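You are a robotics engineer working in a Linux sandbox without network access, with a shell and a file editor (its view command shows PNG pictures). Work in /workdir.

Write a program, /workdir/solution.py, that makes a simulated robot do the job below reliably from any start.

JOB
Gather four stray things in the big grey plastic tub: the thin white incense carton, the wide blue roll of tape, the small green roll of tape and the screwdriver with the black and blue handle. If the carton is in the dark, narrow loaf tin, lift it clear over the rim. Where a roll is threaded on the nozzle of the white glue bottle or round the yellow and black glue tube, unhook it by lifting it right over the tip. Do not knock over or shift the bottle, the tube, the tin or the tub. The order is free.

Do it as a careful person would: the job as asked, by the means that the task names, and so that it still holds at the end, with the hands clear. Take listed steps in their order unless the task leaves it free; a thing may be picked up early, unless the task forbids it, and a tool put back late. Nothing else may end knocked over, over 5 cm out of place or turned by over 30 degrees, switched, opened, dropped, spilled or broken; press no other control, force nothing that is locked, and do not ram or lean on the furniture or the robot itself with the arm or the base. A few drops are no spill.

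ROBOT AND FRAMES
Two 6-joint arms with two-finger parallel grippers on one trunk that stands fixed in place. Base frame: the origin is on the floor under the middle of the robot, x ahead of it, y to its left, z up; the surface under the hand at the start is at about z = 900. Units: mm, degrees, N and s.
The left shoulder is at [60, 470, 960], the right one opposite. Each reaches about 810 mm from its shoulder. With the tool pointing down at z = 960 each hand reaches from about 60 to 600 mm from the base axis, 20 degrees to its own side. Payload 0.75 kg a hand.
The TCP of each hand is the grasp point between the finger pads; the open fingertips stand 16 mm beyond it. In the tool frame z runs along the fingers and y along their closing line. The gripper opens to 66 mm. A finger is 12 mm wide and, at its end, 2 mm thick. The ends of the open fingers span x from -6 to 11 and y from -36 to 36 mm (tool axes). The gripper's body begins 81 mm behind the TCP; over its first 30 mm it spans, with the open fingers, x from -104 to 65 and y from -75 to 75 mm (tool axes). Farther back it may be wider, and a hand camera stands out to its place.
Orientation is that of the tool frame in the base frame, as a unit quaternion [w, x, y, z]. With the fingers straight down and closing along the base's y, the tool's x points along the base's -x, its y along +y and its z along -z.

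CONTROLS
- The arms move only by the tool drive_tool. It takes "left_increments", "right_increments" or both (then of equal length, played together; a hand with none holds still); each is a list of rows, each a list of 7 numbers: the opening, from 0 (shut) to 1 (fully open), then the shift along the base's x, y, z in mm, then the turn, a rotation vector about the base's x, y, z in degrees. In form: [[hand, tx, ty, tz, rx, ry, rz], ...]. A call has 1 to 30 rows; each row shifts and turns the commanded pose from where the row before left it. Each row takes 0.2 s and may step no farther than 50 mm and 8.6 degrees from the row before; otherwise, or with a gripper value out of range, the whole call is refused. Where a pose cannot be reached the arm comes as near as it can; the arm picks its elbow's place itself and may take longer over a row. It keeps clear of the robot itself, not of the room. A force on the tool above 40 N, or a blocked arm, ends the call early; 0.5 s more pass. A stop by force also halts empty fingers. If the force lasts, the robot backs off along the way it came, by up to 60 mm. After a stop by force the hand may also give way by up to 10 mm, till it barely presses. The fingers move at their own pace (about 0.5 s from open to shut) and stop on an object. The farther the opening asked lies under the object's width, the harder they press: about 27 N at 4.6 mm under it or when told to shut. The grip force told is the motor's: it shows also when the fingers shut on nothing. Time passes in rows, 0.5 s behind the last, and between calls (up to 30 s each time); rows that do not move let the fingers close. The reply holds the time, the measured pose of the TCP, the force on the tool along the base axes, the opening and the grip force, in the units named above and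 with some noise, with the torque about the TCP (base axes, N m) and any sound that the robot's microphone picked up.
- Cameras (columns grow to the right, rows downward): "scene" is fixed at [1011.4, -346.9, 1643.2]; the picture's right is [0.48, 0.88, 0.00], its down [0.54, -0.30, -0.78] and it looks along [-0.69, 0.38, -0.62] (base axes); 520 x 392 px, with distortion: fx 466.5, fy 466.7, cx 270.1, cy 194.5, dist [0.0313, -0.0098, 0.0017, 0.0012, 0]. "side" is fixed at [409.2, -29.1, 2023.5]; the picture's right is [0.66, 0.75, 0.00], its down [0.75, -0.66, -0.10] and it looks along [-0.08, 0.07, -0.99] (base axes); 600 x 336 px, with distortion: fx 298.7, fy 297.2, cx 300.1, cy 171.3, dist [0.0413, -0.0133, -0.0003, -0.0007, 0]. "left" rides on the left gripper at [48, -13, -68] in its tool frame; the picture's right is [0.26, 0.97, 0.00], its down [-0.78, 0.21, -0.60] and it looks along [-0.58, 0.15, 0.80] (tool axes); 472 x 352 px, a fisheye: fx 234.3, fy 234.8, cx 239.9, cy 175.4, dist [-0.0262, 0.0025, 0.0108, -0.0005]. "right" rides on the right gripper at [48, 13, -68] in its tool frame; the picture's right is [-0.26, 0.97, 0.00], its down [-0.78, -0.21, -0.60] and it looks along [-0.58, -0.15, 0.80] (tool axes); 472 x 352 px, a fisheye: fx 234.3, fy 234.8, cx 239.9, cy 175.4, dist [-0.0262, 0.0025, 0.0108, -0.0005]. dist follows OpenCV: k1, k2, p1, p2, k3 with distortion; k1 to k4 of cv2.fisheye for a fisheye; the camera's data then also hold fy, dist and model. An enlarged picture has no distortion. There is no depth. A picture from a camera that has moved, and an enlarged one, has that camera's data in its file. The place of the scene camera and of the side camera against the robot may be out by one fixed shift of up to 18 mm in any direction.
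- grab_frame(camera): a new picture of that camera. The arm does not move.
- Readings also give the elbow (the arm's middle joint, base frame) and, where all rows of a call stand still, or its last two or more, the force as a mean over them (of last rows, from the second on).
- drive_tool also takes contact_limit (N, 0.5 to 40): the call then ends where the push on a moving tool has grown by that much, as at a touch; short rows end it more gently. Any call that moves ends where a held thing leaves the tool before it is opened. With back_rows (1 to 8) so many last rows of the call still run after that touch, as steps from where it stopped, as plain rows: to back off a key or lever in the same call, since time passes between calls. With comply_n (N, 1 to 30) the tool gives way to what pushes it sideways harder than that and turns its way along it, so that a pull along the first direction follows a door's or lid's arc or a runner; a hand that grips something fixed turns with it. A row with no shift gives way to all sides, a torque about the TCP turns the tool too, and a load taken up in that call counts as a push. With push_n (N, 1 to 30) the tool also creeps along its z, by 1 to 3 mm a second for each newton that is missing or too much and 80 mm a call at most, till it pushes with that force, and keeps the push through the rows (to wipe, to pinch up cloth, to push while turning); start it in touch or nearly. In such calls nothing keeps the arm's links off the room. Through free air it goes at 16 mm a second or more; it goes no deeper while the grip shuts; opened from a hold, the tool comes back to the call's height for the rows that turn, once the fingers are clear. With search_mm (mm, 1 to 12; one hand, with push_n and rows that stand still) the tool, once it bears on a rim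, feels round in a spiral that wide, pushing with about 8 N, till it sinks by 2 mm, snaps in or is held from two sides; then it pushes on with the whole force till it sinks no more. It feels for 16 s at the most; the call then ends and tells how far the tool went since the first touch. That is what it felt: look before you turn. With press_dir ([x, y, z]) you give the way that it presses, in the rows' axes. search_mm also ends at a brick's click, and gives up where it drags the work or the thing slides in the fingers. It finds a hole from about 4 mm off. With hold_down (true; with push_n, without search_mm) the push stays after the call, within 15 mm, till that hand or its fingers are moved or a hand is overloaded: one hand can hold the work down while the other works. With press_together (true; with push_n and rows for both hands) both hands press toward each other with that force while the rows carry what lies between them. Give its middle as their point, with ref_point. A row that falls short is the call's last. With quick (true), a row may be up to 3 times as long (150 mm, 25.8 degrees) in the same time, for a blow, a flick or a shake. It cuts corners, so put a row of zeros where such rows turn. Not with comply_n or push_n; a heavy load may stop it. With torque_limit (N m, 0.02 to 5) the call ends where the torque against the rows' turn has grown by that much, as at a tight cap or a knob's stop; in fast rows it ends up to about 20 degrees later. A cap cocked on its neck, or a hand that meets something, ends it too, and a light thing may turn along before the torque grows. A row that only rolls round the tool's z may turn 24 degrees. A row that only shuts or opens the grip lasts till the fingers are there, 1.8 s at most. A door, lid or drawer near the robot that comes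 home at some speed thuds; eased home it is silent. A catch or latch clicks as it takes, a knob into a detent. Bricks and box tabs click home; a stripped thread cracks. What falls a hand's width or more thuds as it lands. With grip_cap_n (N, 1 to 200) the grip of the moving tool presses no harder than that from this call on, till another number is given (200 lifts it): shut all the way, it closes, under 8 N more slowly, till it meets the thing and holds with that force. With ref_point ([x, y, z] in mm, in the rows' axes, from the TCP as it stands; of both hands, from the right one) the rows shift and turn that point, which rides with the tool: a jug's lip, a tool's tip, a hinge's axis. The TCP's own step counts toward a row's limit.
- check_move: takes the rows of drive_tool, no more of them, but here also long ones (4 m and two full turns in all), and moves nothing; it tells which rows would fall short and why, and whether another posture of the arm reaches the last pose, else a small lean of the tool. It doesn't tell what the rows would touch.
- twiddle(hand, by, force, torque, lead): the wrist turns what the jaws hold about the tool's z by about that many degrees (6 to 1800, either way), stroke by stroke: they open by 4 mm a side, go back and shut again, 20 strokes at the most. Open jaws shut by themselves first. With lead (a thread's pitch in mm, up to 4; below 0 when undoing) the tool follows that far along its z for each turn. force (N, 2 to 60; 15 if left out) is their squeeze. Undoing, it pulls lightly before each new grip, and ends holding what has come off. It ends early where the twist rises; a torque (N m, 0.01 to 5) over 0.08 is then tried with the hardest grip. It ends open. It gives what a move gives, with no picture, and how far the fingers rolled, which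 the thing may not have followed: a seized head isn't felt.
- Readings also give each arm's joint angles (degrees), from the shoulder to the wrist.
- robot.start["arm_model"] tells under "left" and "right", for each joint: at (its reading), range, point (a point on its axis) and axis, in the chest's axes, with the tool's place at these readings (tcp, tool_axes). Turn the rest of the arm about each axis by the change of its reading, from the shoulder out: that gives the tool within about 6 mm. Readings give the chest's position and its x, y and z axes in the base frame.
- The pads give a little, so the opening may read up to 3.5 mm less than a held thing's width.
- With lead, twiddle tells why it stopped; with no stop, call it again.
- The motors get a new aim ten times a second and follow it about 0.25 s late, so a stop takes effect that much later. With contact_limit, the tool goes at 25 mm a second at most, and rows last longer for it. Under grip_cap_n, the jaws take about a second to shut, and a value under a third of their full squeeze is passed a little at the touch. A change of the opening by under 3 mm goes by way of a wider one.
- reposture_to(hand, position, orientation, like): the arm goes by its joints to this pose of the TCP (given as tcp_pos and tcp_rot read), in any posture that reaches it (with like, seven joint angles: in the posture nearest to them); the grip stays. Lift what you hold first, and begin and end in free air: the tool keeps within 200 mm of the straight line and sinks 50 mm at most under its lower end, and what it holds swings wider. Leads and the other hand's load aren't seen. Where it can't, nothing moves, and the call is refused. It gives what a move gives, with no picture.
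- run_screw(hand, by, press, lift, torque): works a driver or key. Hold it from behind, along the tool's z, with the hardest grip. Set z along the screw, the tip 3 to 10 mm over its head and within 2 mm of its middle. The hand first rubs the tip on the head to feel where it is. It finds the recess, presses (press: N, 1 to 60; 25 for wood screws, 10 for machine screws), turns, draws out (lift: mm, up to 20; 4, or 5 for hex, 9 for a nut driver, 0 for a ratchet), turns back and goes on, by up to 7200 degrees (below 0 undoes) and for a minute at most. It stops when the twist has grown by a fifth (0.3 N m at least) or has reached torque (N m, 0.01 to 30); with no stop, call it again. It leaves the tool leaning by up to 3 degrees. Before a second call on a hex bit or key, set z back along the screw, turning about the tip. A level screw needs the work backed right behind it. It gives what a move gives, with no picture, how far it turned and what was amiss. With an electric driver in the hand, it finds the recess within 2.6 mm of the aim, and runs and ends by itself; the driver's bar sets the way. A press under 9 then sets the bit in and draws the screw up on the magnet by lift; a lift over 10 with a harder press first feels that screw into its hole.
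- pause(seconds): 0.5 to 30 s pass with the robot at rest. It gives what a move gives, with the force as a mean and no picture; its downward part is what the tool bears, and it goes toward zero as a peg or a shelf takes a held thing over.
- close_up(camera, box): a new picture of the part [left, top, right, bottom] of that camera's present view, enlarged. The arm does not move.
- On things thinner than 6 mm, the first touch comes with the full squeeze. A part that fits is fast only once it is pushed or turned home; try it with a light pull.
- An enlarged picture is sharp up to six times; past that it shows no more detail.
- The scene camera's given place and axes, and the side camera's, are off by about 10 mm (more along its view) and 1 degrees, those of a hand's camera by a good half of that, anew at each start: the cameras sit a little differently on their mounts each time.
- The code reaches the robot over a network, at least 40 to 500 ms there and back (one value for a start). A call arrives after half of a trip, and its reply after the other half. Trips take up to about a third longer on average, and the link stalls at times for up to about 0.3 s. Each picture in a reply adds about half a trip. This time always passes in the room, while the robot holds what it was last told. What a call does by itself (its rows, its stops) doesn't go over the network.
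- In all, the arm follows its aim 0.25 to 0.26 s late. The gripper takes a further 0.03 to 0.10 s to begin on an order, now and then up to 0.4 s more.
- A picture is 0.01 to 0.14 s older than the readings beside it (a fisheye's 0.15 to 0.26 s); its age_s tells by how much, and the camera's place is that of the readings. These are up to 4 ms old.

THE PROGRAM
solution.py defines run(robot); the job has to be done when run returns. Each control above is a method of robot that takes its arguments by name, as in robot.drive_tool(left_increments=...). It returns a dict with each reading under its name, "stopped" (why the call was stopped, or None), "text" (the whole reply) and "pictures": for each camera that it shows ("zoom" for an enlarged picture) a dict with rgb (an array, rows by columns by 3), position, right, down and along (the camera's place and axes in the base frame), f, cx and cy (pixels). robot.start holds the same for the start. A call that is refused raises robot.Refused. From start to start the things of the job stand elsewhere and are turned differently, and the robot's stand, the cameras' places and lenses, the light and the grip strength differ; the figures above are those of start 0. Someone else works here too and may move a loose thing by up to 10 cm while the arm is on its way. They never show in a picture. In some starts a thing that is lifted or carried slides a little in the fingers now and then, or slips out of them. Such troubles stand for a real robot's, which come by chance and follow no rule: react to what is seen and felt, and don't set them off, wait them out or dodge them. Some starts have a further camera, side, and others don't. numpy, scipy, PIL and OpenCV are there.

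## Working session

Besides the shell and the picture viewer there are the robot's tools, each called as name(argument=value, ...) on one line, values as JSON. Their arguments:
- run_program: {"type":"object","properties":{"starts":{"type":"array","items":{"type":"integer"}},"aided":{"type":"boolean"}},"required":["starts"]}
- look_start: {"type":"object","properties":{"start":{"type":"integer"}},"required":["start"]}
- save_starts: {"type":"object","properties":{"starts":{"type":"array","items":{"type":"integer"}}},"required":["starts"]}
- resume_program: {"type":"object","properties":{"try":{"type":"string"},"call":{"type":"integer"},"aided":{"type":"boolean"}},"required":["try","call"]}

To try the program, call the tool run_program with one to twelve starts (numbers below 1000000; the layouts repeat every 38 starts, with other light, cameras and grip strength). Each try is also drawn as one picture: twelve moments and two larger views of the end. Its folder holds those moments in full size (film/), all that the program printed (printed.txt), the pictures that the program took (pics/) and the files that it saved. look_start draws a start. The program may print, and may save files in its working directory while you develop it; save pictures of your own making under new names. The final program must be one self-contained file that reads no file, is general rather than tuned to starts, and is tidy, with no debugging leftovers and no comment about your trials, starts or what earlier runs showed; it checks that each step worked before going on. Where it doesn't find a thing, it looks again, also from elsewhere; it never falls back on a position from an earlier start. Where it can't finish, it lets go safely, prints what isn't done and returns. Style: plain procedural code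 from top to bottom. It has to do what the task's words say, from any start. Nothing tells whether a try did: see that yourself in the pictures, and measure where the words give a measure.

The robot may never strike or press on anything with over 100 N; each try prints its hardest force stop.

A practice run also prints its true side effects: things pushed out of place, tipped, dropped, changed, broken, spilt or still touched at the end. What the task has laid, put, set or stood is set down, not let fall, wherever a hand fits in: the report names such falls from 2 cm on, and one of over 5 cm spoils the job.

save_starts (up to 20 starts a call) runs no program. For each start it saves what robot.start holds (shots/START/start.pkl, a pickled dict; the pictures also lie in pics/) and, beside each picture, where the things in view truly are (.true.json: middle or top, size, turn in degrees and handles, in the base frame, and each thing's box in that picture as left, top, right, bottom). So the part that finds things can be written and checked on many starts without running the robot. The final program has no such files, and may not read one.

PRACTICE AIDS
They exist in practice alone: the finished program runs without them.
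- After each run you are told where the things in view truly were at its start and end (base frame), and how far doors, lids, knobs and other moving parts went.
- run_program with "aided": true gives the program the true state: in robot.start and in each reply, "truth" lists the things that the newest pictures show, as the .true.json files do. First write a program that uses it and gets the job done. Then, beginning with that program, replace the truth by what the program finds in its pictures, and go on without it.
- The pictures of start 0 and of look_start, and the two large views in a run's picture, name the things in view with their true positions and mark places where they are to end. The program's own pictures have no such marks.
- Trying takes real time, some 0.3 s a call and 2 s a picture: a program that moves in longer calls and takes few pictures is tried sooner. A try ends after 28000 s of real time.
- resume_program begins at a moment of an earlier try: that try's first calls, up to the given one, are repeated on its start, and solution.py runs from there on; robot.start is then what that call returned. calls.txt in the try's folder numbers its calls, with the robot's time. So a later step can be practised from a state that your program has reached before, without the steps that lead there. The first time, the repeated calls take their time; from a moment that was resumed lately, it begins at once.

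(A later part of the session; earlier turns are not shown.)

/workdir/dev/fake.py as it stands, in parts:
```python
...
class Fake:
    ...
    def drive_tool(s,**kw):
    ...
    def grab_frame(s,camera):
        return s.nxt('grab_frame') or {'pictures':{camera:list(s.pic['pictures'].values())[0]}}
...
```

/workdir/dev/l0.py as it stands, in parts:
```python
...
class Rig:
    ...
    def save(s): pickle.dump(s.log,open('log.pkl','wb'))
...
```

```bash
cd /workdir; sed -n 980,1433p solution.py
```

```text
        least = min(least, rooms[best] + max(0, 70 - (way[-1] - tcp)[2]) / 3)
    return np.array(way[1:]), least


def grasps_of(rig, thing):
    """The cheapest grasp of each style that is in reach and has room to close and lift.

    The hand comes to a grasp's TCP by way of the offsets hover and near.  After each of the first
    failures with that thing, a millimetre less of room will do.
    """
    base, slack, styles = skin(thing)[:, 2].min(), min(rig.failures[thing.kind], 3), {}
    hands = [hand for hand in SIDE if np.linalg.norm(thing.centre - shoulder(hand)) < 780]
    for (point, yaw, lean, width, opening, inward), tilt in product(holds(rig, thing), range(-30, 46, 5)):
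        axes = turn_by(turn_z(yaw)[:, 0] * lean) @ tool_axes(yaw, tilt)
        tcp = over_base(point - axes @ PAD, axes, width, base)
        snug = opening - width < 5  # such a thing is entered from the side, where it is round
        near = -turn_z(yaw)[:, 0] * 45 if snug else UP * 45
        hover = near + UP * 25 - axes[:, 2] * 50
        play = distance_from(thing, tcp + finger_skin(opening) @ axes.T).min()
        for hand in hands:
            room = np.inf if play > 1.5 else 0
            for offset in (0, near, hover):
                if room > 1:
                    room = min(room, hand_room(rig, hand, tcp + offset, axes, opening, thing.kind) + slack)
            if room <= 1:
                continue
            aside = np.round((thing.centre - point) @ turn_z(yaw)[:, :2] / 30)
            tip_forward = thing.kind == 'screwdriver' and thing.axes[:, 0] @ axes[:, 0] > 0
            style = (hand, tilt, lean, *aside, tip_forward)
            cost = (abs(tilt - 10) / 15 + abs(lean) / 3 + 3 * abs(aside[0]) + (point - thing.centre)[2] / 2
                    + abs(joints_for(hand, tcp, axes)[5]) / (15 if snug else 120)
                    + crowding(room) + crowding(4 * play) - play / 2.5 + 2 * rig.tried[thing.kind, style])
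            if style not in styles or cost < styles[style].cost:
                # As the fingers shut, the thing takes on most of their lean.
                tipping = turn_by(turn_z(yaw)[:, 0] * (lean - np.clip(lean, -7, 7)))
                held = Record(kind=thing.kind, centre=point + tipping @ inward, axes=tipping @ thing.axes)
                styles[style] = Record(hand=hand, tcp=tcp, axes=axes, width=width, opening=opening,
                                       near=near, hover=hover, thing=thing, load=as_load(held, tcp, axes),
                                       tilt=tilt, style=style, cost=cost)
    grasps = sorted(styles.values(), key=lambda grasp: grasp.cost)[:30]
    for grasp in grasps:
        way, room = lift_way(rig, grasp, grasp.tcp, grasp.axes)
        grasp.cost += crowding(room + slack) + strain(grasp.hand, way, grasp.axes).max()
    return grasps


def over_rim(hand, load, tcp, axes):
    """The pose above a place at which the load clears the rim, tipped outward if the reach needs it."""
    outward, best = np.cross(unit((tcp - shoulder(hand)) * [1, 1, 0]), UP), None
    for tip in range(0, 31, 3):
        tipped = turn_by(outward * tip) @ axes
        above = tcp + UP * (TOP['tub'] + OVER - skin(carried(load, tcp, tipped))[:, 2].min())
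        if in_range(joints_for(hand, above, tipped)):
            best = above, tipped
            if stretch(hand, *best) < 5:
                break
    return best or (above, tipped)


def place_room(rig, grasp, tcp, axes):
    """The least room of the hand on its way down to a place and up again."""
    def room_at(pose):
        return hand_room(rig, grasp.hand, *pose, grasp.opening, grasp.load.kind)

    room = room_at((tcp, axes))
    if room <= 1:
        return room
    way = straight(grasp.hand, (tcp, axes), over_rim(grasp.hand, grasp.load, tcp, axes), 45)
    return min(room, *(room_at(tool_pose(grasp.hand, q)) if in_range(q) else 0 for q in way))


def manners_of(grasps):
    """The cheapest cost, grasp and pitch for each attitude in which the hand may set a thing down.

    The hand may be pitched against its tilt at the grasp: the thing then pivots between the pads.
    """
    manners = {}
    for grasp, pitch in product(grasps, range(-20, 21, 5)):
        attitude = (grasp.hand, grasp.tilt + pitch, *grasp.style[2:])
        cost = grasp.cost + abs(pitch) / 2.5
        if attitude not in manners or cost < manners[attitude][0]:
            manners[attitude] = (cost, grasp, pitch)
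    return list(manners.values())


def wall_room(tub, grasp, tcp, axes, steps):
    """Roughly how far the hand stays from the tub's walls when it is moved by steps in the tub's axes."""
    body = tcp + np.vstack([HAND_SKIN, finger_skin(grasp.opening)[:, 3, -3]]) @ axes.T
    low = (body[body[:, 2] < max(TOP['tub'] + 10, body[:, 2].min() + 1)] - tub.centre) @ tub.axes
    extent = np.maximum(steps + low.max(0), -steps - low.min(0))[:, :2]
    return (np.array(WALLS['tub'][1]) / 2 - 6 - extent).min(1)


def landings(rig, kind, grasps, steps):
    """For each turn of a thing and each manner: the poses on the tub's floor, with their rough costs."""
    tub, manners = rig.things['tub'], manners_of(grasps)
    rest, half = resting(kind, grasps[0].thing.axes)
    middle = np.append(tub.centre[:2], FLOOR + half)
    shifts = steps @ tub.axes.T
    for yaw in range(0, 360, 12):
        flat = tub.axes @ turn_z(yaw) @ rest
        points = (middle + shifts)[:, None] + skin_of(kind) @ flat.T
        free = np.minimum(distance(rig, points, kind), depth_in(tub, points)).min(1)
        for cost, grasp, pitch in manners:
            level = flat @ grasp.load.axes.T
            axes = level @ turn_y(-pitch)
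            tcp = middle + level @ (PAD - grasp.load.centre) - axes @ PAD
            tcp = over_base(tcp, axes, grasp.opening, FLOOR)  # a finger opening on the floor drags the tub
            cost = cost + strain(grasp.hand, tcp + shifts, axes)
            rough = cost + crowding(np.minimum(free, wall_room(tub, grasp, tcp, axes, steps)))
            yield Record(grasp=grasp, axes=axes, tcp=tcp, middle=middle, shifts=shifts, flat=flat, free=free,
                         turn=0 if kind in ROLL_SIZE else yaw // 24, cost=cost, rough=np.float32(rough))


def places_for(rig, kind, grasps):
    """A spread of good ways to set a thing flat on the tub's floor: the likeliest landings, checked."""
    steps = np.array(list(product(range(-99, 100, 9), range(-117, 118, 9), [0])))
    options = list(landings(rig, kind, grasps, steps)) if grasps else []
    costs = np.ravel([option.rough for option in options])
    affordable = np.flatnonzero(costs < 90)
    places, tries = {}, Counter()
    for index in affordable[np.argsort(costs[affordable])]:
        if len(places) == 300 or tries.total() == 3000:
            break
        option, cell = options[index // len(steps)], index % len(steps)
        grasp, tcp, axes = option.grasp, option.tcp + option.shifts[cell], option.axes
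        patch = (*steps[cell] // 18, option.turn)
        if patch in places or tries[patch] == 25 or not in_range(joints_for(grasp.hand, tcp, axes)):
            continue
        tries[patch] += 1
        room = min(option.free[cell], place_room(rig, grasp, tcp, axes))
        cost = option.cost[cell] + crowding(room)
        if cost < costs[index] + 3:
            spot = Record(kind=kind, centre=option.middle + option.shifts[cell], axes=option.flat)
            places[patch] = Record(grasp=grasp, load=grasp.load, tcp=tcp, axes=axes, spot=spot, cost=cost)
    return list(places.values())


def space_for(place):
    """Points of a thing at its place and of the low parts of the hand that sets it there."""
    fingers = finger_skin(place.grasp.opening)[:, 1::4, :8:2].reshape(-1, 3)
    hand = np.vstack([fingers, box_skin(HAND_BOXES[-1], 30)])
    return np.vstack([skin(place.spot), place.tcp + hand @ place.axes.T])


def first_place(pools):
    """The place from the first pool with which the places of all pools go together best."""
    chains, costs = np.zeros((1, 0), int), np.zeros(1, np.float32)
    for number, pool in enumerate(pools):
        points = np.array([space_for(place) for place in pool])
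        total = costs[:, None] + np.float32([place.cost for place in pool])
        for earlier, chosen in zip(pools[:number], chains.T):
            room = np.array([distance_from(place.spot, points).min(1) for place in earlier])
            total += 0.6 * np.float32(crowding(room))[chosen]
        kept = np.argsort(total, axis=None)[:10000]
        chains, costs = np.column_stack([chains[kept // len(pool)], kept % len(pool)]), total.flat[kept]
    return pools[0][chains[0, 0]]


# ---------------------------------------------------------------- keeping track of the bench

ORDER = ('blue roll', 'screwdriver', 'carton', 'green roll')
TRIES = 5  # for each thing


def find_things(rig, views, held=None):
    """Find everything but a held thing in these views; what is not there goes into rig.lost."""
    rig.lost = set()
    for kind, (layer, height, least) in LANDMARKS.items():
        found = search(views, kind, layer, height, BENCH_AREA)
        if found.score > max(least, 0.75 * rig.things[kind].score if kind in rig.things else 0):
            rig.things[kind] = found
        elif kind not in rig.things:
            rig.lost.add(kind)
    for view in views:
        view.boxes = boxes_of(rig)
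    fits = {kind: locate(rig, views, kind) for kind in ORDER if kind != held}
    rig.lost |= {kind for kind, fit in fits.items() if not fit}
    fits = [fit for fit in fits.values() if fit]
    for fit in fits:
        flat = laid_flat(rig, fit)
        if flat is not fit:
            flat = fit_thing(facing(views, flat.centre), flat, (5, 5, 0.1), (0.1, 0.1, 3), 6)
        rig.things[fit.kind] = laid_flat(rig, flat) if flat.score > fit.score - 0.15 else fit
    roll, bottle = rig.things.get('green roll'), rig.things.get('bottle')
    if roll and bottle and np.linalg.norm(roll.centre - bottle.centre) < 35:
        bottle.centre[:2] = roll.centre[:2]
    return fits


def level_arms(rig, fits):
    """Take up the arms' sag: things that lie flat must come out at the height of their surface."""
    rises = [fit.centre[2] - laid_flat(rig, fit).centre[2] for fit in fits
             if fit.kind != 'carton' and laid_flat(rig, fit) is not fit]
    for errors in rig.errors.values():
        errors[12] += np.median(rises) if rises else 0
    for view in rig.views:
        place_view(view, rig.errors[view.hand])


def first_look(rig):
    """Calibrate and find everything, looking again as long as something is missing."""
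    for _ in range(3):
        if learn_cameras(rig, look_over(rig)):
            level_arms(rig, find_things(rig, rig.views))
            find_things(rig, rig.views)
            if not rig.lost:
                break
    rig.views.clear()
    return all(kind in rig.things for kind in LANDMARKS)


def in_tub(rig, kind):
    if kind in rig.lost:
        return False
    thing = rig.things[kind]
    return outside_rim(rig.things['tub'], skin(thing)).max() < 8 and thing.centre[2] < TOP['tub'] - 20


def fits_well(rig, fit):
    """Whether a fit to one picture counts; after failures with that thing, less is asked."""
    return fit.score > SURE_SCORE[fit.kind] * max(0.6 - 0.1 * rig.failures[fit.kind], 0.35)


def seen_within(rig, hand, kind, slack):
    """Look at a thing from where the hand is and note its place; False unless it is about where expected."""
    before = rig.things[kind]
    fit = fit_thing([take_view(rig, hand)], before, (8, 8, 2), (0.1, 0.1, 5), 10)
    if not fits_well(rig, fit) or np.linalg.norm(fit.centre - before.centre) > slack + 3 * rig.failures[kind]:
        return False
    rig.things[kind] = fit
    return True


def load_seen(rig, grasp):
    """Whether the hand's camera clearly shows its load; if that sits otherwise than thought, note it."""
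    view, before = take_view(rig, grasp.hand), grasp.load
    turn = (8 if before.kind in ROLL_SIZE else 3, 12, 2)
    fit = fit_thing([view], carried(before, view.tcp, view.tool), (5, 1.5, 5), turn, 10, view.tool)
    load = as_load(fit, view.tcp, view.tool)
    if not fits_well(rig, fit):
        return False
    slid, turned = load.centre - before.centre, turn_between(before.axes, load.axes)
    if np.linalg.norm(slid) > 6 or np.linalg.norm(turned) > 10:
        grasp.load = load
    return True


# ---------------------------------------------------------------- the hand's moves

def set_grip(rig, hand, opening):
    rig.opening[hand] = opening
    rows = [[opening / FULL_OPENING, 0, 0, 0, 0, 0, 0]] * 2
    rig.reply = rig.robot.drive_tool(**{hand + '_increments': rows})
    return rig.reply[hand + '_gripper_width']


def holding(rig, grasp):
    width = rig.reply[grasp.hand + '_gripper_width']
    return width > grasp.width / 3 and 'left the tool' not in str(rig.reply['stopped'])


def follow(rig, hand, path, step):
    """Drive through free air.  At full stretch, friction alone can trip the force stop: then go on."""
    for _ in range(4):
        if drive(rig, {hand: path}, step):
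            return True
        pose = pose_now(rig, hand)
        if 'force' not in rig.reply['stopped'] or not stretch(hand, *pose):
            break
        path = path[np.abs(path - joints_for(hand, *pose)).max(1).argmin():]
    return False


def travel(rig, hand, tcp, axes, load=None):
    """Go to a pose by the joints, with the arm raised on the way as far as is needed to keep clear."""
    def room(q):
        pose = tool_pose(hand, q)
        return min(hand_room(rig, hand, *pose, FULL_OPENING, load and load.kind),
                   load_room(rig, load, *pose) if load else 60)

    start, goal = joints_for(hand, *pose_now(rig, hand)), joints_for(hand, tcp, axes)
    share = np.linspace(0, 1, 25)
    needed = np.minimum(30, np.minimum(room(start) + 60 * share, room(goal) + 60 * share[::-1])) - 3
    arch = np.outer(np.minimum(1, 8 * share * (1 - share)), (0, -1, 0, 0, 0, 0))
    options = []
    for rise in range(0, 25, 2):
        path = np.linspace(start, goal, 25) + rise * arch
        options.append((max(needed - [room(q) for q in path]), rise, path))
        if options[-1][0] <= 0:
            break
    lack, rise, path = min(options)
    return follow(rig, hand, path[3::3], CARRY if load else FAST)


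def move(rig, hand, tcp, axes, step=STEADY):
    return follow(rig, hand, straight(hand, pose_now(rig, hand), (tcp, axes), step * 0.95), step)


def reach(rig, hand, tcp, axes, tries=1):
    """Move to a pose slowly, correcting what is left.  False if something holds the tool back."""
    for attempt in range(tries):
        if not move(rig, hand, tcp, axes, SLOW):
            return False
        miss = np.linalg.norm(pose_now(rig, hand)[0] - tcp)
        if miss < 0.8 or miss > (8 if attempt else 15):
            break
    return miss < 6


def lower(rig, hand, tcp, axes):
    """Go down to a pose by stages, and no farther once the tool is held up.  Returns the height left."""
    way = straight(hand, pose_now(rig, hand), (tcp, axes), 7)
    for end in range(len(way) % 3 or 3, len(way) + 1, 3):
        if not follow(rig, hand, way[max(end - 3, 0):end], STEADY if end < len(way) - 3 else SLOW):
            break
        if pose_now(rig, hand)[0][2] > tool_pose(hand, way[end - 1])[0][2] + 9:
            break
    return pose_now(rig, hand)[0][2] - tcp[2]


def back_out(rig, hand):
    """Retrace the poses that lead out into free air."""
    while rig.way_out:
        move(rig, hand, *rig.way_out.pop())


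def park(rig, hand, load=None):
    back_out(rig, hand)
    travel(rig, hand, *tool_pose(hand, posture(hand, *PARKED)), load)


# ---------------------------------------------------------------- the job

def grasp_pose(grasp, thing):
    """The tool's pose for a grasp, now that the thing is known to lie like this."""
    turn = np.eye(3) if thing.kind in ROLL_SIZE else thing.axes @ grasp.thing.axes.T
    return thing.centre + turn @ (grasp.tcp - grasp.thing.centre), turn @ grasp.axes


def pick(rig, grasp):
    """Take hold of a thing and lift it clear.  Returns what went wrong, if anything did."""
    hand, kind = grasp.hand, grasp.load.kind
    rig.opening[hand] = grasp.opening
    tcp, axes = grasp.tcp, grasp.axes
    for go, offset in ((travel, grasp.hover), (move, grasp.near)):
        if not go(rig, hand, tcp + offset, axes):
            return 'the arm was stopped on its way'
        rig.way_out.append((tcp + offset, axes))
        if not seen_within(rig, hand, kind, 7):
            return 'it is not where it was'
        tcp, axes = grasp_pose(grasp, rig.things[kind])
    lined_up = reach(rig, hand, tcp + 0.5 * grasp.near, axes, 4)
    if not seen_within(rig, hand, kind, 7):
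        return 'it is not where it was'
    if not lined_up or not reach(rig, hand, tcp, axes):
        return 'the fingers did not get round it'
    if abs(set_grip(rig, hand, 0) - grasp.width) > 6 or not load_seen(rig, grasp):
        return 'it is not in the fingers as meant'
    way, _ = lift_way(rig, grasp, tcp, axes)
    rig.way_out = [(way[-1], axes)]
    lifted = follow(rig, hand, np.array([joints_for(hand, point, axes) for point in way]), SLOW)
    if not holding(rig, grasp):
        return 'it slipped out of the fingers'
    if not lifted:
        rig.way_out = [(tcp + grasp.hover, axes), (tcp + grasp.near, axes)]
        lower(rig, hand, tcp, axes)
        return 'the lift was stopped'
    return None


def choose_place(rig, kind, grasps, later):
    """Where to set a thing so that the later ones fit in too; on top of others if the floor is full."""
    bare = Record(things={name: rig.things[name] for name in LANDMARKS})
    pool = places_for(rig, kind, grasps) or places_for(bare, kind, grasps)
    return first_place([pool] + [other for other in later if other]) if pool else None


def put(rig, place, later):
    """Set the held thing down in the tub and look that it lies there.  Returns what went wrong, if anything.

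    The place is chosen anew if the thing has slid in the fingers or something is in its way.
    """
    grasp, kind = place.grasp, place.spot.kind
    hand, blocked = grasp.hand, False
    load_seen(rig, grasp)
    for chances in range(5, -1, -1):
        if blocked or grasp.load is not place.load:
            place = choose_place(rig, kind, [grasp], later) or place
        above, rig.way_out, load = over_rim(hand, grasp.load, place.tcp, place.axes), [], grasp.load
        arrived = travel(rig, hand, *above, load)
        if not holding(rig, grasp):
            return 'it slipped out of the fingers'
        load_seen(rig, grasp)
        if chances and (grasp.load is not load or not arrived):
            continue
        rig.way_out = [above if arrived else pose_now(rig, hand)]
        if not arrived:
            tcp, axes = rig.way_out[0]
            lower(rig, hand, tcp - UP * (skin(carried(grasp.load, tcp, axes))[:, 2].min() - BENCH), axes)
            return 'the arm was stopped on its way'
        height = lower(rig, hand, place.tcp, place.axes)
        if not holding(rig, grasp):
            return 'it slipped out of the fingers'
        if height < (43 if blocked else 17) or not chances:
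            break
        park(rig, hand, grasp.load)
        find_things(rig, look_over(rig, [other for other in SIDE if other != hand]), kind)
        blocked = True
    set_grip(rig, hand, grasp.opening)
    rig.things[kind] = place.spot
    way = straight(hand, pose_now(rig, hand), above)
    follow(rig, hand, way[:len(way) // 2 + 1], STEADY)
    return None if seen_within(rig, hand, kind, 15) else 'it is not seen where it was set down'


def gather(rig, kinds):
    """Bring the first of these things into the tub.  Returns what went wrong, if anything did."""
    later = [places_for(rig, kind, grasps_of(rig, rig.things[kind])) for kind in kinds[1:]]
    place = choose_place(rig, kinds[0], grasps_of(rig, rig.things[kinds[0]]), later)
    if not place:
        return 'there is no room to take it'
    grasp = place.grasp
    rig.tried[kinds[0], grasp.style] += 1
    reposture(rig, grasp.hand, posture(grasp.hand, *PARKED))
    trouble = pick(rig, grasp) or put(rig, place, later)
    if rig.opening[grasp.hand] == 0:
        set_grip(rig, grasp.hand, grasp.opening)
    back_out(rig, grasp.hand)
    rig.opening[grasp.hand] = FULL_OPENING
    park(rig, grasp.hand)
    return trouble


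def run(robot):
    rig = new_rig(robot)
    if not first_look(rig):
        print('Not done: the tub, the tin, the bottle and the tube were not all found; nothing was moved.')
        return
    while True:
        stray = [kind for kind in ORDER if not in_tub(rig, kind)]
        kinds = [kind for kind in stray if rig.failures[kind] < TRIES]
        if not kinds:
            break
        kinds.sort(key=lambda kind: (kind in rig.lost, rig.failures[kind] // 3))
        if kinds[0] in rig.lost:
            trouble = 'it is nowhere to be seen'
        else:
            trouble = gather(rig, [kind for kind in kinds if kind not in rig.lost])
        print(f'{kinds[0]}: {trouble or "set down in the tub"}')
        rig.failures[kinds[0]] += bool(trouble)
        if trouble or len(kinds) == 1:
            find_things(rig, look_over(rig))
    print('Not done: not in the tub: ' + ', '.join(stray) if stray else 'All four things are in the tub.')
```

View /workdir/runs/031_start134/film.png

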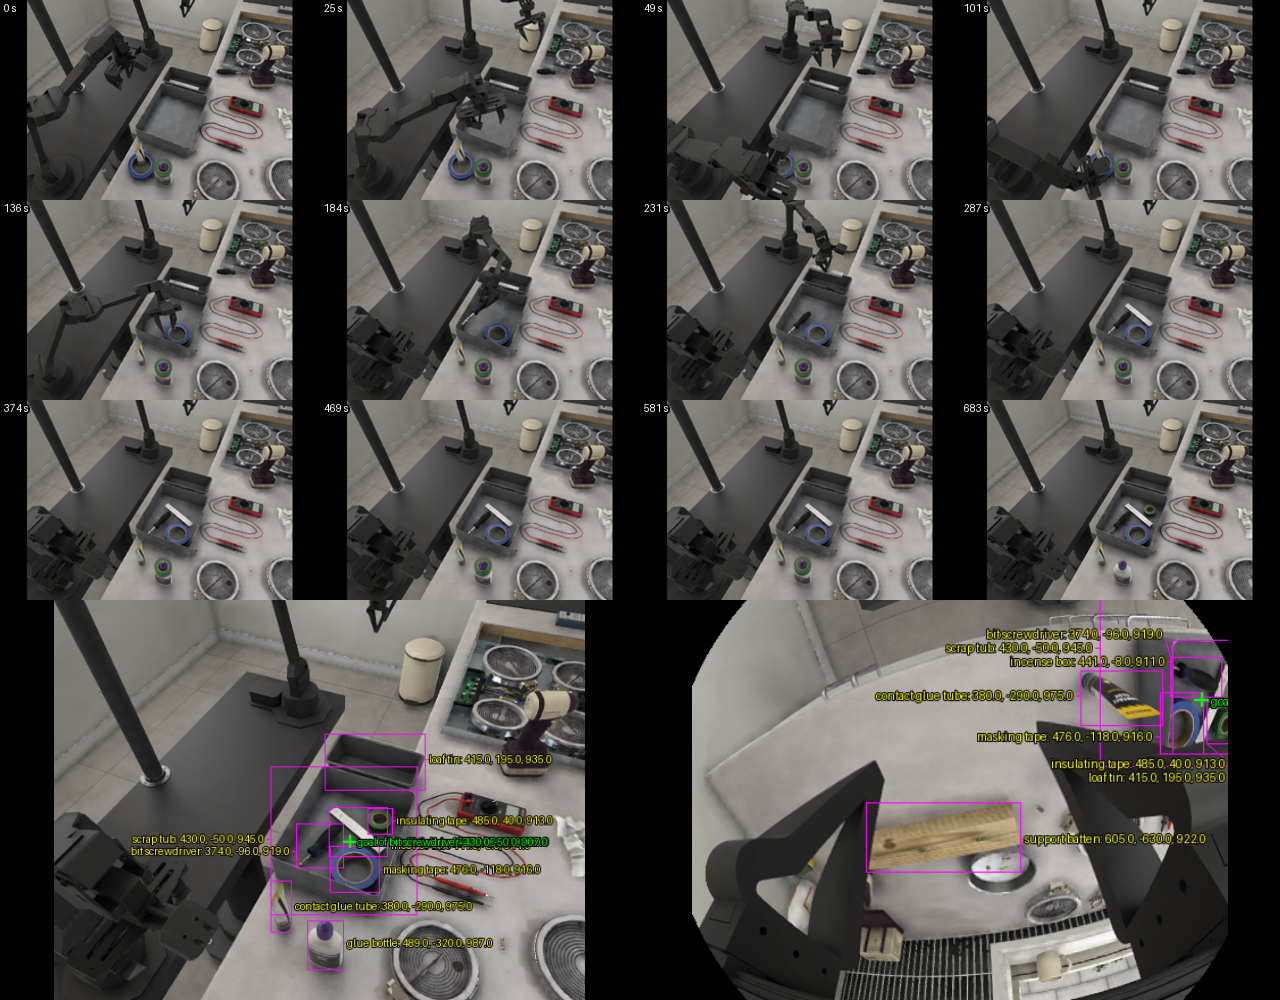

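```bash
cd /workdir; cut -c1-170 runs/031_start134/calls.txt | awk 'NR>=140 && NR<=175'; ls runs/031_start134/pics | wc -l; ls runs/031_start134/pics | grep png | tr '\n' ' '
```

```text
140 267.0 s grab_frame
141 269.1 s drive_tool
142 270.4 s drive_tool
143 271.4 s drive_tool
144 272.6 s drive_tool
145 272.7 s grab_frame
146 274.9 s drive_tool
147 276.6 s drive_tool
148 276.7 s grab_frame
149 280.7 s drive_tool
150 282.6 s drive_tool
151 284.2 s drive_tool
152 286.7 s drive_tool
153 287.5 s reposture_to
154 288.4 s reposture_to
155 292.6 s drive_tool
156 292.7 s grab_frame
157 292.9 s grab_frame
158 296.6 s drive_tool
159 296.7 s grab_frame
160 296.9 s grab_frame
161 299.2 s drive_tool
162 299.3 s grab_frame
163 299.5 s grab_frame
164 302.4 s drive_tool
165 302.5 s grab_frame
166 302.7 s grab_frame
167 305.0 s drive_tool
168 305.1 s grab_frame
169 305.3 s grab_frame
170 308.0 s drive_tool
171 308.1 s grab_frame
172 308.3 s grab_frame
173 310.8 s drive_tool
174 310.9 s grab_frame
175 311.1 s grab_frame
408
000_left.png 000_right.png 000_scene.png 000_side.png 005_left.png 006_right.png 008_left.png 009_right.png 012_left.png 013_right.png 015_left.png 016_right.png 019_left.png 020_right.png 022_left.png 023_right.png 026_left.png 027_right.png 029_left.png 030_right.png 033_left.png 034_right.png 036_left.png 037_right.png 040_left.png 041_right.png 043_left.png 044_right.png 047_left.png 048_right.png 050_left.png 051_right.png 054_left.png 055_right.png 057_left.png 058_right.png 064_right.png 067_right.png 069_right.png 073_right.png 077_right.png 080_right.png 091_right.png 097_left.png 099_left.png 105_left.png 108_left.png 112_left.png 115_left.png 126_left.png 132_left.png 135_left.png 138_left.png 141_left.png 145_left.png 147_left.png 158_left.png 164_right.png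 166_right.png 172_right.png 175_right.png 184_left.png 185_right.png 187_left.png 188_right.png 190_left.png 191_right.png 194_left.png 195_right.png 197_left.png 198_right.png 200_left.png 201_right.png 203_left.png 204_right.png 206_left.png 207_right.png 209_left.png 210_right.png 213_left.png 214_right.png 216_left.png 217_right.png 219_left.png 220_right.png 222_left.png 223_right.png 225_left.png 226_right.png 228_left.png 229_right.png 232_left.png 233_right.png 238_right.png 240_right.png 243_right.png 246_right.png 255_left.png 256_right.png 258_left.png 259_right.png 261_left.png 262_right.png 264_left.png 265_right.png 268_left.png 269_right.png 271_left.png 272_right.png 274_left.png 275_right.png 277_left.png 278_right.png 280_left.png 281_right.png 283_left.png 284_right.png 286_left.png 287_right.png 289_left.png 290_right.png 293_left.png 294_right.png 296_left.png 297_right.png 299_left.png 300_right.png 302_left.png 303_right.png 308_right.png 310_right.png 315_right.png 318_right.png 327_left.png 328_right.png 330_left.png 331_right.png 333_left.png 334_right.png 336_left.png 337_right.png 339_left.png 340_right.png 342_left.png 343_right.png 345_left.png 346_right.png 349_left.png 350_right.png 352_left.png 353_right.png 355_left.png 356_right.png 358_left.png 359_right.png 361_left.png 362_right.png 364_left.png 365_right.png 367_left.png 368_right.png 370_left.png 371_right.png 373_left.png 374_right.png 380_right.png 382_right.png 387_right.png 390_right.png 392_right.png 394_right.png 404_right.png 410_left.png 411_right.png 413_left.png 414_right.png 416_left.png 417_right.png 419_left.png 420_right.png 422_left.png 423_right.png 426_left.png 427_right.png 429_left.png 430_right.png 432_left.png 433_right.png 435_left.png 436_right.png 438_left.png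 439_right.png 441_left.png 442_right.png 444_left.png 445_right.png 447_left.png 448_right.png 450_left.png 451_right.png 453_left.png 454_right.png 456_left.png 457_right.png 
```

```bash
cd /workdir; ls dev src; cat dev/build.sh; sed -n 1,80p dev/moves.py
```

```text
dev:
ba.py
ba2.py
base.py
build.sh
fake.py
fault.py
kin0.py
l0.py
lib0.py
mkcache.py
moves.py
n.sh
proxy.py
replay.py
sheet.py
show.py
sol_010.py
sol_011.py
sol_012.py
sol_013.py
sol_014.py
sol_016.py
sol_017.py
sol_018.py
sol_022.py
sol_023.py
sol_025.py
sol_028.py
sol_029.py
sol_030.py
strict.py
t_cal.py
t_cal2.py
t_design.py
t_feas.py
t_find.py
t_hand.py
t_lag.py
t_look.py
t_odd.py
t_plan.py
t_rect.py
t_rect2.py
t_rect3.py
t_ring.py
t_sag.py
t_set.py
t_surv.py
t_tip.py
t_wall.py
table.py
x1.py
x2.py

src:
p0_head.py
p1_kin.py
p2_move.py
p3_cam.py
p4_survey.py
p5_find.py
p6_plan.py
p7_job.py
#!/bin/bash
# build.sh debug|clean
cd /workdir
if [ "$1" = debug ]; then cat src/p*.py dev/proxy.py > solution.py
else python - <<'P'
import glob,re
s=''.join(open(f).read() for f in sorted(glob.glob('src/p*.py')))
s=re.sub(r'(?m)^ *note\(.*\n','',s).rstrip()+'\n'
assert 'note(' not in s
open('solution.py','w').write(s)
P
fi
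python -c "import ast;ast.parse(open('/workdir/solution.py').read())"; wc -l solution.py
exec(open('/workdir/dev/base.py').read())
SH={'scrap tub':'tub','loaf tin':'tin','incense box':'carton','glue bottle':'bottle','insulating tape':'green','contact glue tube':'tube','masking tape':'blue','bit screwdriver':'screw'}
run=sys.argv[1]; only=sys.argv[2].split(',')
for s in sys.argv[3:]:
    L=load(f'{run}_start{s}/'[:-1]+'/log.pkl' if 0 else f'/workdir/runs/{run}_start{s}/log.pkl'); last={}; out=[]
    for i,(n,kw,r) in enumerate(L):
        if isinstance(r,str): continue
        for t in r.get('truth') or []:
            k=SH.get(t['name'])
            if k in only:
                v=np.array([*t['centre'],t['yaw'],t['tilt']])
                if k in last and np.abs(v-last[k][1]).max()>0.9: out.append('%s %d-%d %s'%(k,last[k][0],i,np.round(v-last[k][1]).astype(int).tolist() if k in('tub','tin','tube','bottle') else v.astype(int).tolist()))
                last[k]=(i,v)
    print(s,'; '.join(out))
```

```bash
cd /workdir; python - <<'P'
from PIL import Image, ImageDraw
rows=[[164,166,172,175],[238,240,243,246],[308,310,315,318],[380,382,387,390]]
W,H=472,352
im=Image.new('RGB',(4*W,4*H))
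for r,row in enumerate(rows):
    for c,n in enumerate(row):
        p=Image.open(f'runs/031_start134/pics/{n:03d}_right.png'); ImageDraw.Draw(p).text((5,5),str(n),fill=(255,255,0)); im.paste(p,(c*W,r*H))
im.save('/tmp/s134.png')
P
awk 'NR>=120 && NR<=416' runs/031_start134/calls.txt | grep -v grab_frame | awk '{printf "%s:%s:%s ", $1,$2,substr($4,1,3)}'
```

```text
120:231.6:dri 122:236.2:dri 124:237.6:dri 125:239.0:dri 126:240.4:dri 127:241.9:dri 128:243.3:dri 129:245.3:dri 130:247.4:dri 131:248.4:dri 132:251.0:dri 134:253.5:dri 135:257.7:dri 136:261.8:rep 137:264.3:dri 139:266.9:dri 141:269.1:dri 142:270.4:dri 143:271.4:dri 144:272.6:dri 146:274.9:dri 147:276.6:dri 149:280.7:dri 150:282.6:dri 151:284.2:dri 152:286.7:dri 153:287.5:rep 154:288.4:rep 155:292.6:dri 158:296.6:dri 161:299.2:dri 164:302.4:dri 167:305.0:dri 170:308.0:dri 173:310.8:dri 176:313.6:dri 179:317.6:dri 182:320.4:dri 185:323.3:dri 188:326.3:dri 191:328.9:dri 194:332.1:dri 197:334.7:dri 200:338.7:dri 203:343.3:dri 204:374.1:rep 205:376.6:dri 207:379.2:dri 209:381.4:dri 210:382.7:dri 212:384.9:dri 213:386.6:dri 215:392.2:dri 216:394.4:dri 217:395.7:dri 218:398.1:dri 219:399.0:rep 220:399.9:rep 221:403.9:dri 224:408.5:dri 227:410.9:dri 230:413.8:dri 233:416.6:dri 236:419.8:dri 239:422.2:dri 242:425.2:dri 245:429.2:dri 248:432.2:dri 251:434.5:dri 254:437.7:dri 257:440.5:dri 260:443.5:dri 263:445.9:dri 266:450.5:dri 269:454.9:dri 270:468.8:rep 271:471.2:dri 273:473.8:dri 275:476.1:dri 276:477.3:dri 277:478.5:dri 278:479.8:dri 280:482.0:dri 281:483.2:dri 283:488.5:dri 284:489.9:dri 285:491.2:dri 286:493.6:dri 287:494.5:rep 288:495.3:rep 289:499.5:dri 292:503.5:dri 295:506.1:dri 298:509.3:dri 301:511.9:dri 304:514.9:dri 307:517.8:dri 310:520.7:dri 313:524.6:dri 316:527.4:dri 319:530.2:dri 322:533.2:dri 325:535.8:dri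 328:539.0:dri 331:541.6:dri 334:545.6:dri 337:550.1:dri 338:581.0:rep 339:583.5:dri 341:586.1:dri 343:588.4:dri 344:589.6:dri 345:590.6:dri 346:591.6:dri 348:593.9:dri 349:595.1:dri 351:600.6:dri 353:605.5:dri 355:607.0:dri 356:608.4:dri 357:610.0:dri 358:611.5:dri 359:613.6:dri 360:615.6:dri 361:617.3:dri 362:619.5:dri 364:621.5:dri 365:626.2:dri 366:627.1:rep 367:627.9:rep 368:632.0:dri 371:636.5:dri 374:638.9:dri 377:641.9:dri 380:644.7:dri 383:647.9:dri 386:650.1:dri 389:653.1:dri 392:657.1:dri 395:660.1:dri 398:662.5:dri 401:665.6:dri 404:668.4:dri 407:671.4:dri 410:673.8:dri 413:678.4:dri 416:682.8:dri 
```

View /tmp/s134.png

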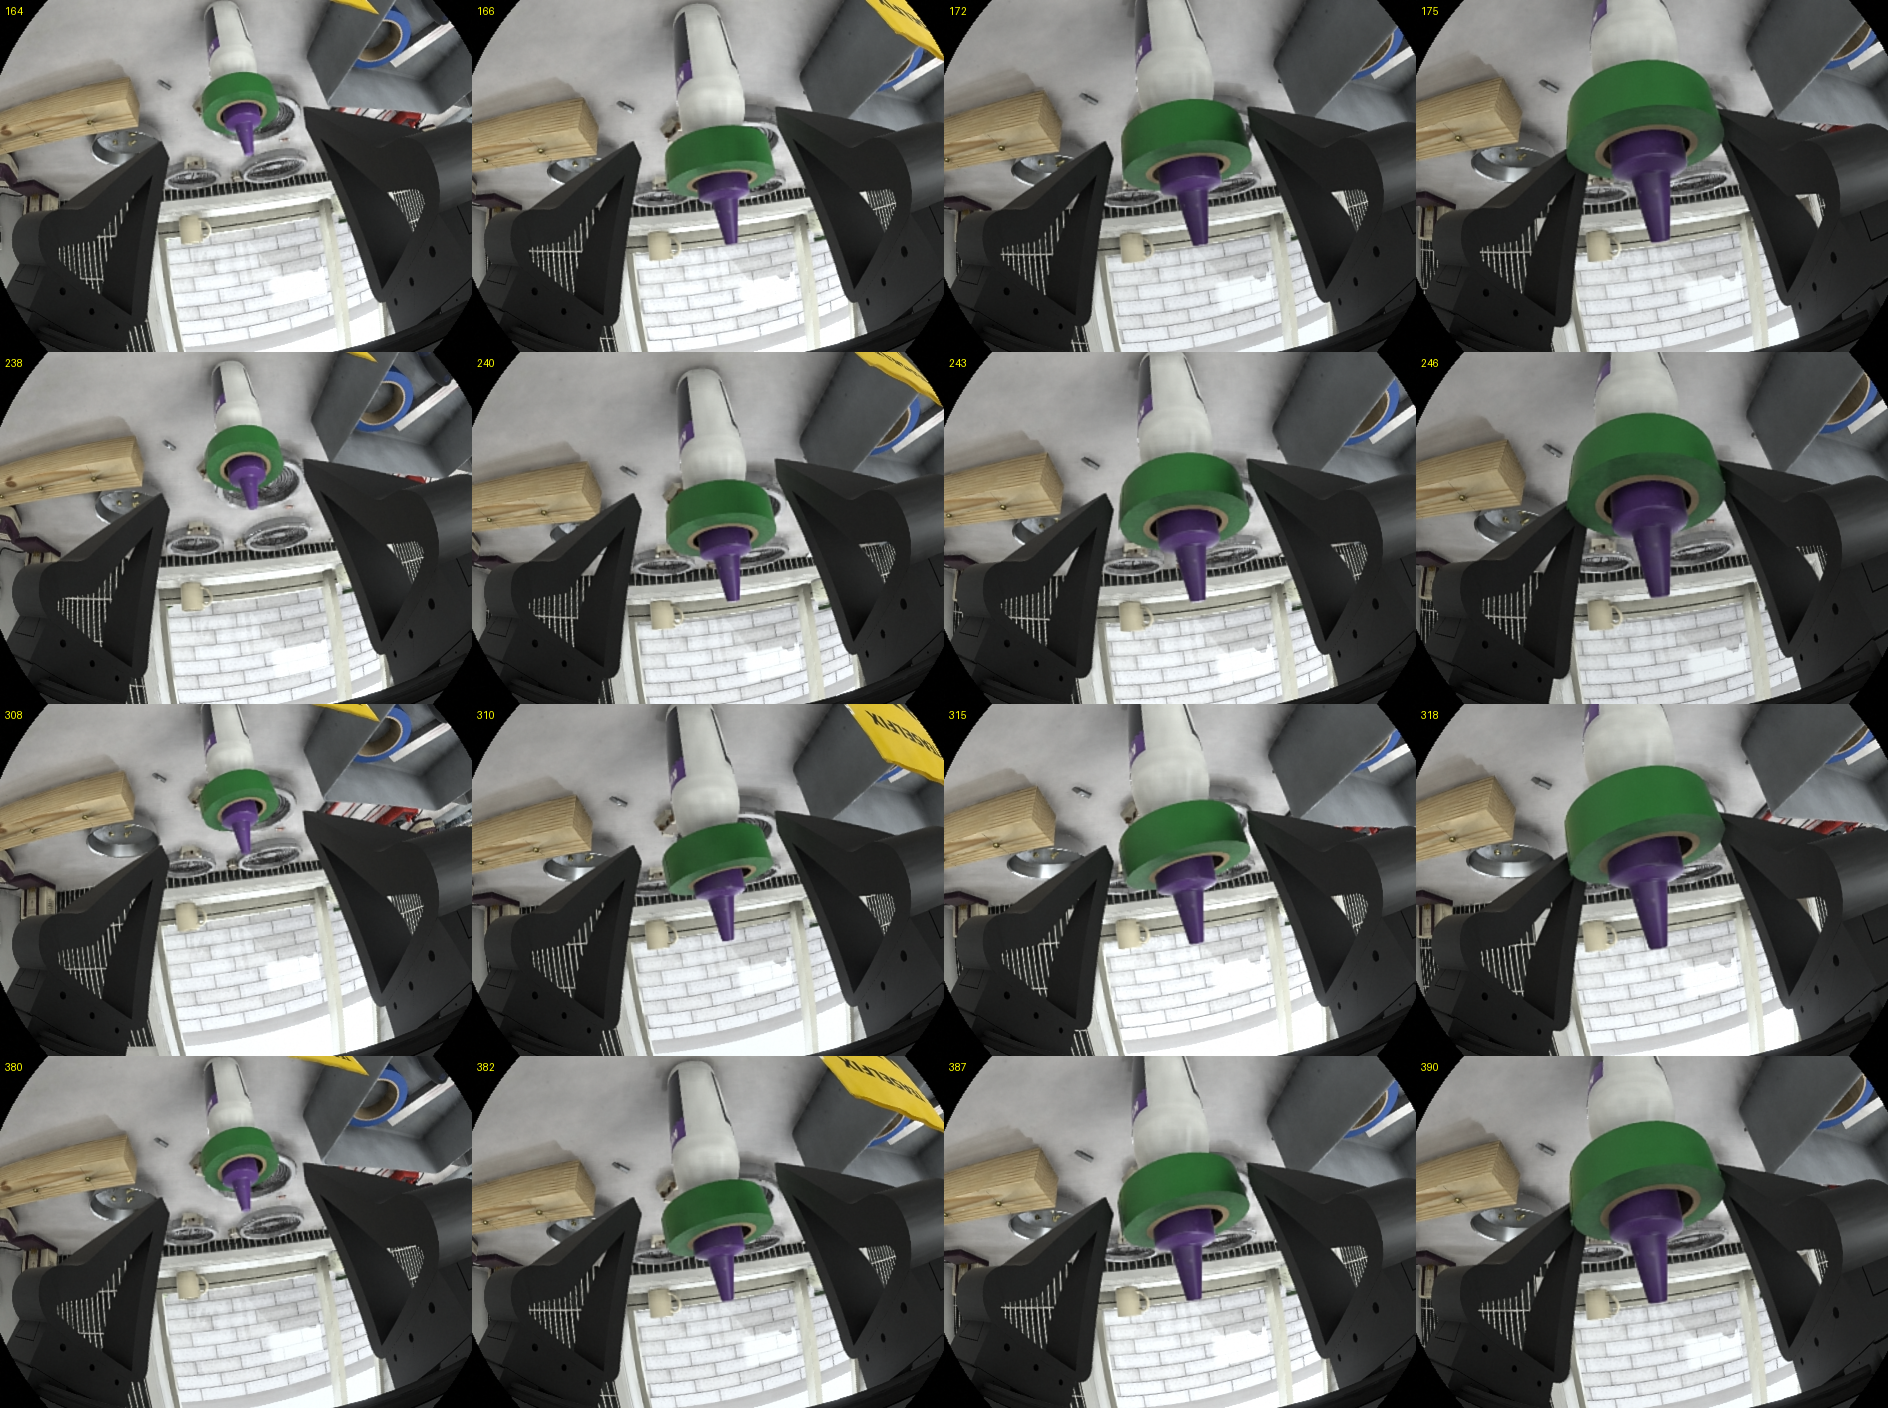

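```bash
cd /workdir; cat > solution.py <<'P'
import numpy as np
def show(r):
    for t in r.get('truth') or []:
        if t['name'] in ('glue bottle','insulating tape'):
            print(t['name'], t['centre'], t['yaw'], t['tilt'])
def run(robot):
    r=robot.start
    print(r['stopped']); print(r['text'][:900]); show(r)
    r=robot.grab_frame(camera='right'); show(r)
    r=robot.grab_frame(camera='scene'); show(r)
P
```

```text
(no output)
```

resume_program(try="031_start134", call=149, aided=true)

```text
start 134: the program ran to its end; ended at 281 s after 2 calls; force stops 0; side effects: none; picture: runs/032_start134/film.png
truly, at the start (base frame, mm): incense box middle [399.0, 195.0, 911.0], turned -90.0 degrees; scrap tub middle [430.0, -50.0, 945.0], turned -90.0 degrees; insulating tape middle [494.0, -323.0, 1030.0], turned 6.0 degrees; masking tape middle [390.0, -307.0, 912.0], turned -90.0 degrees; bit screwdriver middle [622.0, 403.0, 914.0], turned 108.0 degrees; contact glue tube middle [380.0, -290.0, 975.0], turned -90.0 degrees; glue bottle middle [494.0, -323.0, 987.0], turned 6.0 degrees; loaf tin middle [415.0, 195.0, 935.0], turned 0.0 degrees; 13 amp fuse middle [577.0, -162.0, 903.0], turned -10.0 degrees
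truly, at the end (base frame, mm): incense box middle [441.0, -8.0, 911.0], turned -114.0 degrees; scrap tub middle [430.0, -50.0, 945.0], turned -90.0 degrees; insulating tape middle [493.0, -321.0, 1030.0], turned -2.0 degrees; masking tape middle [476.0, -118.0, 916.0], turned 177.0 degrees; bit screwdriver middle [374.0, -96.0, 919.0], turned -19.0 degrees; contact glue tube middle [380.0, -290.0, 975.0], turned -90.0 degrees; glue bottle middle [493.0, -321.0, 987.0], turned 6.0 degrees; loaf tin middle [415.0, 195.0, 935.0], turned 0.0 degrees; flat bit middle [597.0, -403.0, 903.0], turned -50.0 degrees; 13 amp fuse middle [577.0, -162.0, 903.0], turned -10.0 degrees; scorched heating element middle [681.0, -265.0, 914.0], turned -120.0 degrees; left batten screw middle [605.0, -520.0, 932.0], turned -90.0 degrees; case screw middle [716.0, -483.0, 908.0], turned -10.0 degrees; parts dish middle [735.0, -500.0, 918.0], turned -90.0 degrees; middle batten screw middle [605.0, -630.0, 932.0], turned -90.0 degrees; black test probe middle [717.0, -84.0, 907.0], turned -90.0 degrees
truly, parts that move: driver trigger slides from 0 (shut) to 8 (open) mm: -0 at the start, -0 to -0 on the way, -0 at the end; driver chuck turns from 0 (shut) to 360 (open) degrees: -0 at the start, -0 to -0 on the way, -0 at the end; meter dial turns from 0 (shut) to 165 (open) degrees: 0 at the start, 0 to 0 on the way, 0 at the end; top tool drawer slides from 0 (shut) to 420 (open) mm: 0 at the start, 0 to 0 on the way, 0 at the end; second tool drawer slides from 0 (shut) to 420 (open) mm: 0 at the start, 0 to 0 on the way, 0 at the end
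stopped in row 16 (right hand): the held thing left the tool; the commanded pose is now the measured one
time: 280.7
left_tcp_pos: [320.1, 470.2, 1207.6]
left_tcp_rot: [0.015, 0.016, 1.0, 0.007]
left_force: [-0.8, -1.3, -0.3]
left_moment: [0.11, -0.05, 0.09]
left_gripper_width: 66.1
left_grip_force: 0.0
left_joint angles: [0.5, -13.1, 0.0, 75.0, -0.9, 116.4, -1.8]
left_elbow: [49.9, 469.9, 1266.0]
right_tcp_pos: [494.0, -320.6, 1096.9]
right_tcp_rot: [0.289, -0.148, 0.944, 0.061]
right_force: [4.3, 1.9, 6.0]
right_moment: [-0.24, 0.35, 0.01]
right_gripper_width: 0.0
right_grip_force: 25.2
right_joint angles: [18.5, -2.5, 0.0, 92.5, 1.6, 55.7, 0.1]
right_elbow: [103.9, -455.0, 1261.9]
right joints allow a turn about the tool's z of: [170.0, -170.0]
chest position: [-0.0, 0.0, 960.1]
chest axes: [[1.0, 0.0, 0.0], [0.0, 1.0, 0.0], [0.0, 0.0, 1.0]]
stopped in row 16 (right hand): the held thing left the tool; the commanded pose is now the measured one
insulating tape [493.0, -321.0, 1030.0] -2.0 2
glue bottle [493.0, -321.0, 987.0] 6.0 0
insulating tape [493.0, -321.0, 1030.0] -2.0 2
glue bottle [493.0, -321.0, 987.0] 6.0 0
insulating tape [493.0, -321.0, 1030.0] -2.0 2
glue bottle [493.0, -321.0, 987.0] 6.0 0
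```

```bash
cd /workdir; cat > solution.py <<'P'
import numpy as np
def show(r):
    out=[]
    for t in r.get('truth') or []:
        if t['name'] in ('glue bottle','insulating tape'):
            out.append('%s %s %s %s'%(t['name'][:4], t['centre'], t['yaw'], t['tilt']))
    print(r['time'], r['right_tcp_pos'], r['right_gripper_width'], r['right_grip_force'], r['right_force'], sorted(out))
def run(robot):
    r=robot.start
    show(r)
    for i in range(12):
        r=robot.drive_tool(right_increments=[[0,0,0,4,0,0,0]]*2)
        if r['stopped']: print(r['stopped'])
        r=robot.grab_frame(camera='right'); show(r)
P
```

```text
(no output)
```

resume_program(try="031_start134", call=148, aided=true)

```text
start 134: the program crashed; ended at 278 s after 2 calls; force stops 0; side effects: insulating tape is still touched; picture: runs/033_start134/film.png
truly, at the start (base frame, mm): incense box middle [399.0, 195.0, 911.0], turned -90.0 degrees; scrap tub middle [430.0, -50.0, 945.0], turned -90.0 degrees; insulating tape middle [494.0, -323.0, 1030.0], turned 6.0 degrees; masking tape middle [390.0, -307.0, 912.0], turned -90.0 degrees; bit screwdriver middle [622.0, 403.0, 914.0], turned 108.0 degrees; contact glue tube middle [380.0, -290.0, 975.0], turned -90.0 degrees; glue bottle middle [494.0, -323.0, 987.0], turned 6.0 degrees; loaf tin middle [415.0, 195.0, 935.0], turned 0.0 degrees; 13 amp fuse middle [577.0, -162.0, 903.0], turned -10.0 degrees
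truly, at the end (base frame, mm): incense box middle [441.0, -8.0, 911.0], turned -114.0 degrees; scrap tub middle [430.0, -50.0, 945.0], turned -90.0 degrees; insulating tape middle [494.0, -323.0, 1035.0], turned 6.0 degrees; masking tape middle [476.0, -118.0, 916.0], turned 177.0 degrees; bit screwdriver middle [374.0, -96.0, 919.0], turned -19.0 degrees; contact glue tube middle [380.0, -290.0, 975.0], turned -90.0 degrees; glue bottle middle [494.0, -323.0, 987.0], turned 6.0 degrees; loaf tin middle [415.0, 195.0, 935.0], turned 0.0 degrees; flat bit middle [597.0, -403.0, 903.0], turned -50.0 degrees; 13 amp fuse middle [577.0, -162.0, 903.0], turned -10.0 degrees; scorched heating element middle [681.0, -265.0, 914.0], turned -120.0 degrees; left batten screw middle [605.0, -520.0, 932.0], turned -90.0 degrees; parts dish middle [735.0, -500.0, 918.0], turned -90.0 degrees; case screw middle [747.0, -493.0, 908.0], turned 20.0 degrees; middle batten screw middle [605.0, -630.0, 932.0], turned -90.0 degrees; case screw middle [739.0, -528.0, 908.0], turned -85.0 degrees
truly, parts that move: driver trigger slides from 0 (shut) to 8 (open) mm: -0 at the start, -0 to -0 on the way, -0 at the end; driver chuck turns from 0 (shut) to 360 (open) degrees: -0 at the start, -0 to -0 on the way, -0 at the end; meter dial turns from 0 (shut) to 165 (open) degrees: 0 at the start, 0 to 0 on the way, 0 at the end; top tool drawer slides from 0 (shut) to 420 (open) mm: 0 at the start, 0 to 0 on the way, 0 at the end; second tool drawer slides from 0 (shut) to 420 (open) mm: 0 at the start, 0 to 0 on the way, 0 at the end
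276.7 [495.4, -323.4, 1041.4] 59.1 33.1 [-9.2, -2.9, -0.1] ['glue [494.0, -323.0, 988.0] 6.0 0', 'insu [494.0, -323.0, 1030.0] 6.0 0']
Traceback (most recent call last):
  File "solution.py", line 14, in run
    r=robot.grab_frame(camera='right'); show(r)
                                        ~~~~^^^
  File "solution.py", line 7, in show
    print(r['time'], r['right_tcp_pos'], r['right_gripper_width'], r['right_grip_force'], r['right_force'], sorted(out))
          ~^^^^^^^^
KeyError: 'time'
```

```bash
cd /workdir; cat > solution.py <<'P'
import numpy as np
def show(r, g):
    out=[]
    for t in g.get('truth') or []:
        if t['name'] in ('glue bottle','insulating tape'):
            out.append('%s %s %s %s'%(t['name'][:4], t['centre'], t['yaw'], t['tilt']))
    print(r.get('time'), r.get('right_tcp_pos'), r.get('right_gripper_width'), r.get('right_grip_force'), r.get('right_force'), sorted(out))
def run(robot):
    r=robot.start
    show(r, r)
    for i in range(12):
        r=robot.drive_tool(right_increments=[[0,0,0,4,0,0,0]]*2)
        if r['stopped']: print(r['stopped'])
        show(r, robot.grab_frame(camera='right'))
P
```

```text
(no output)
```

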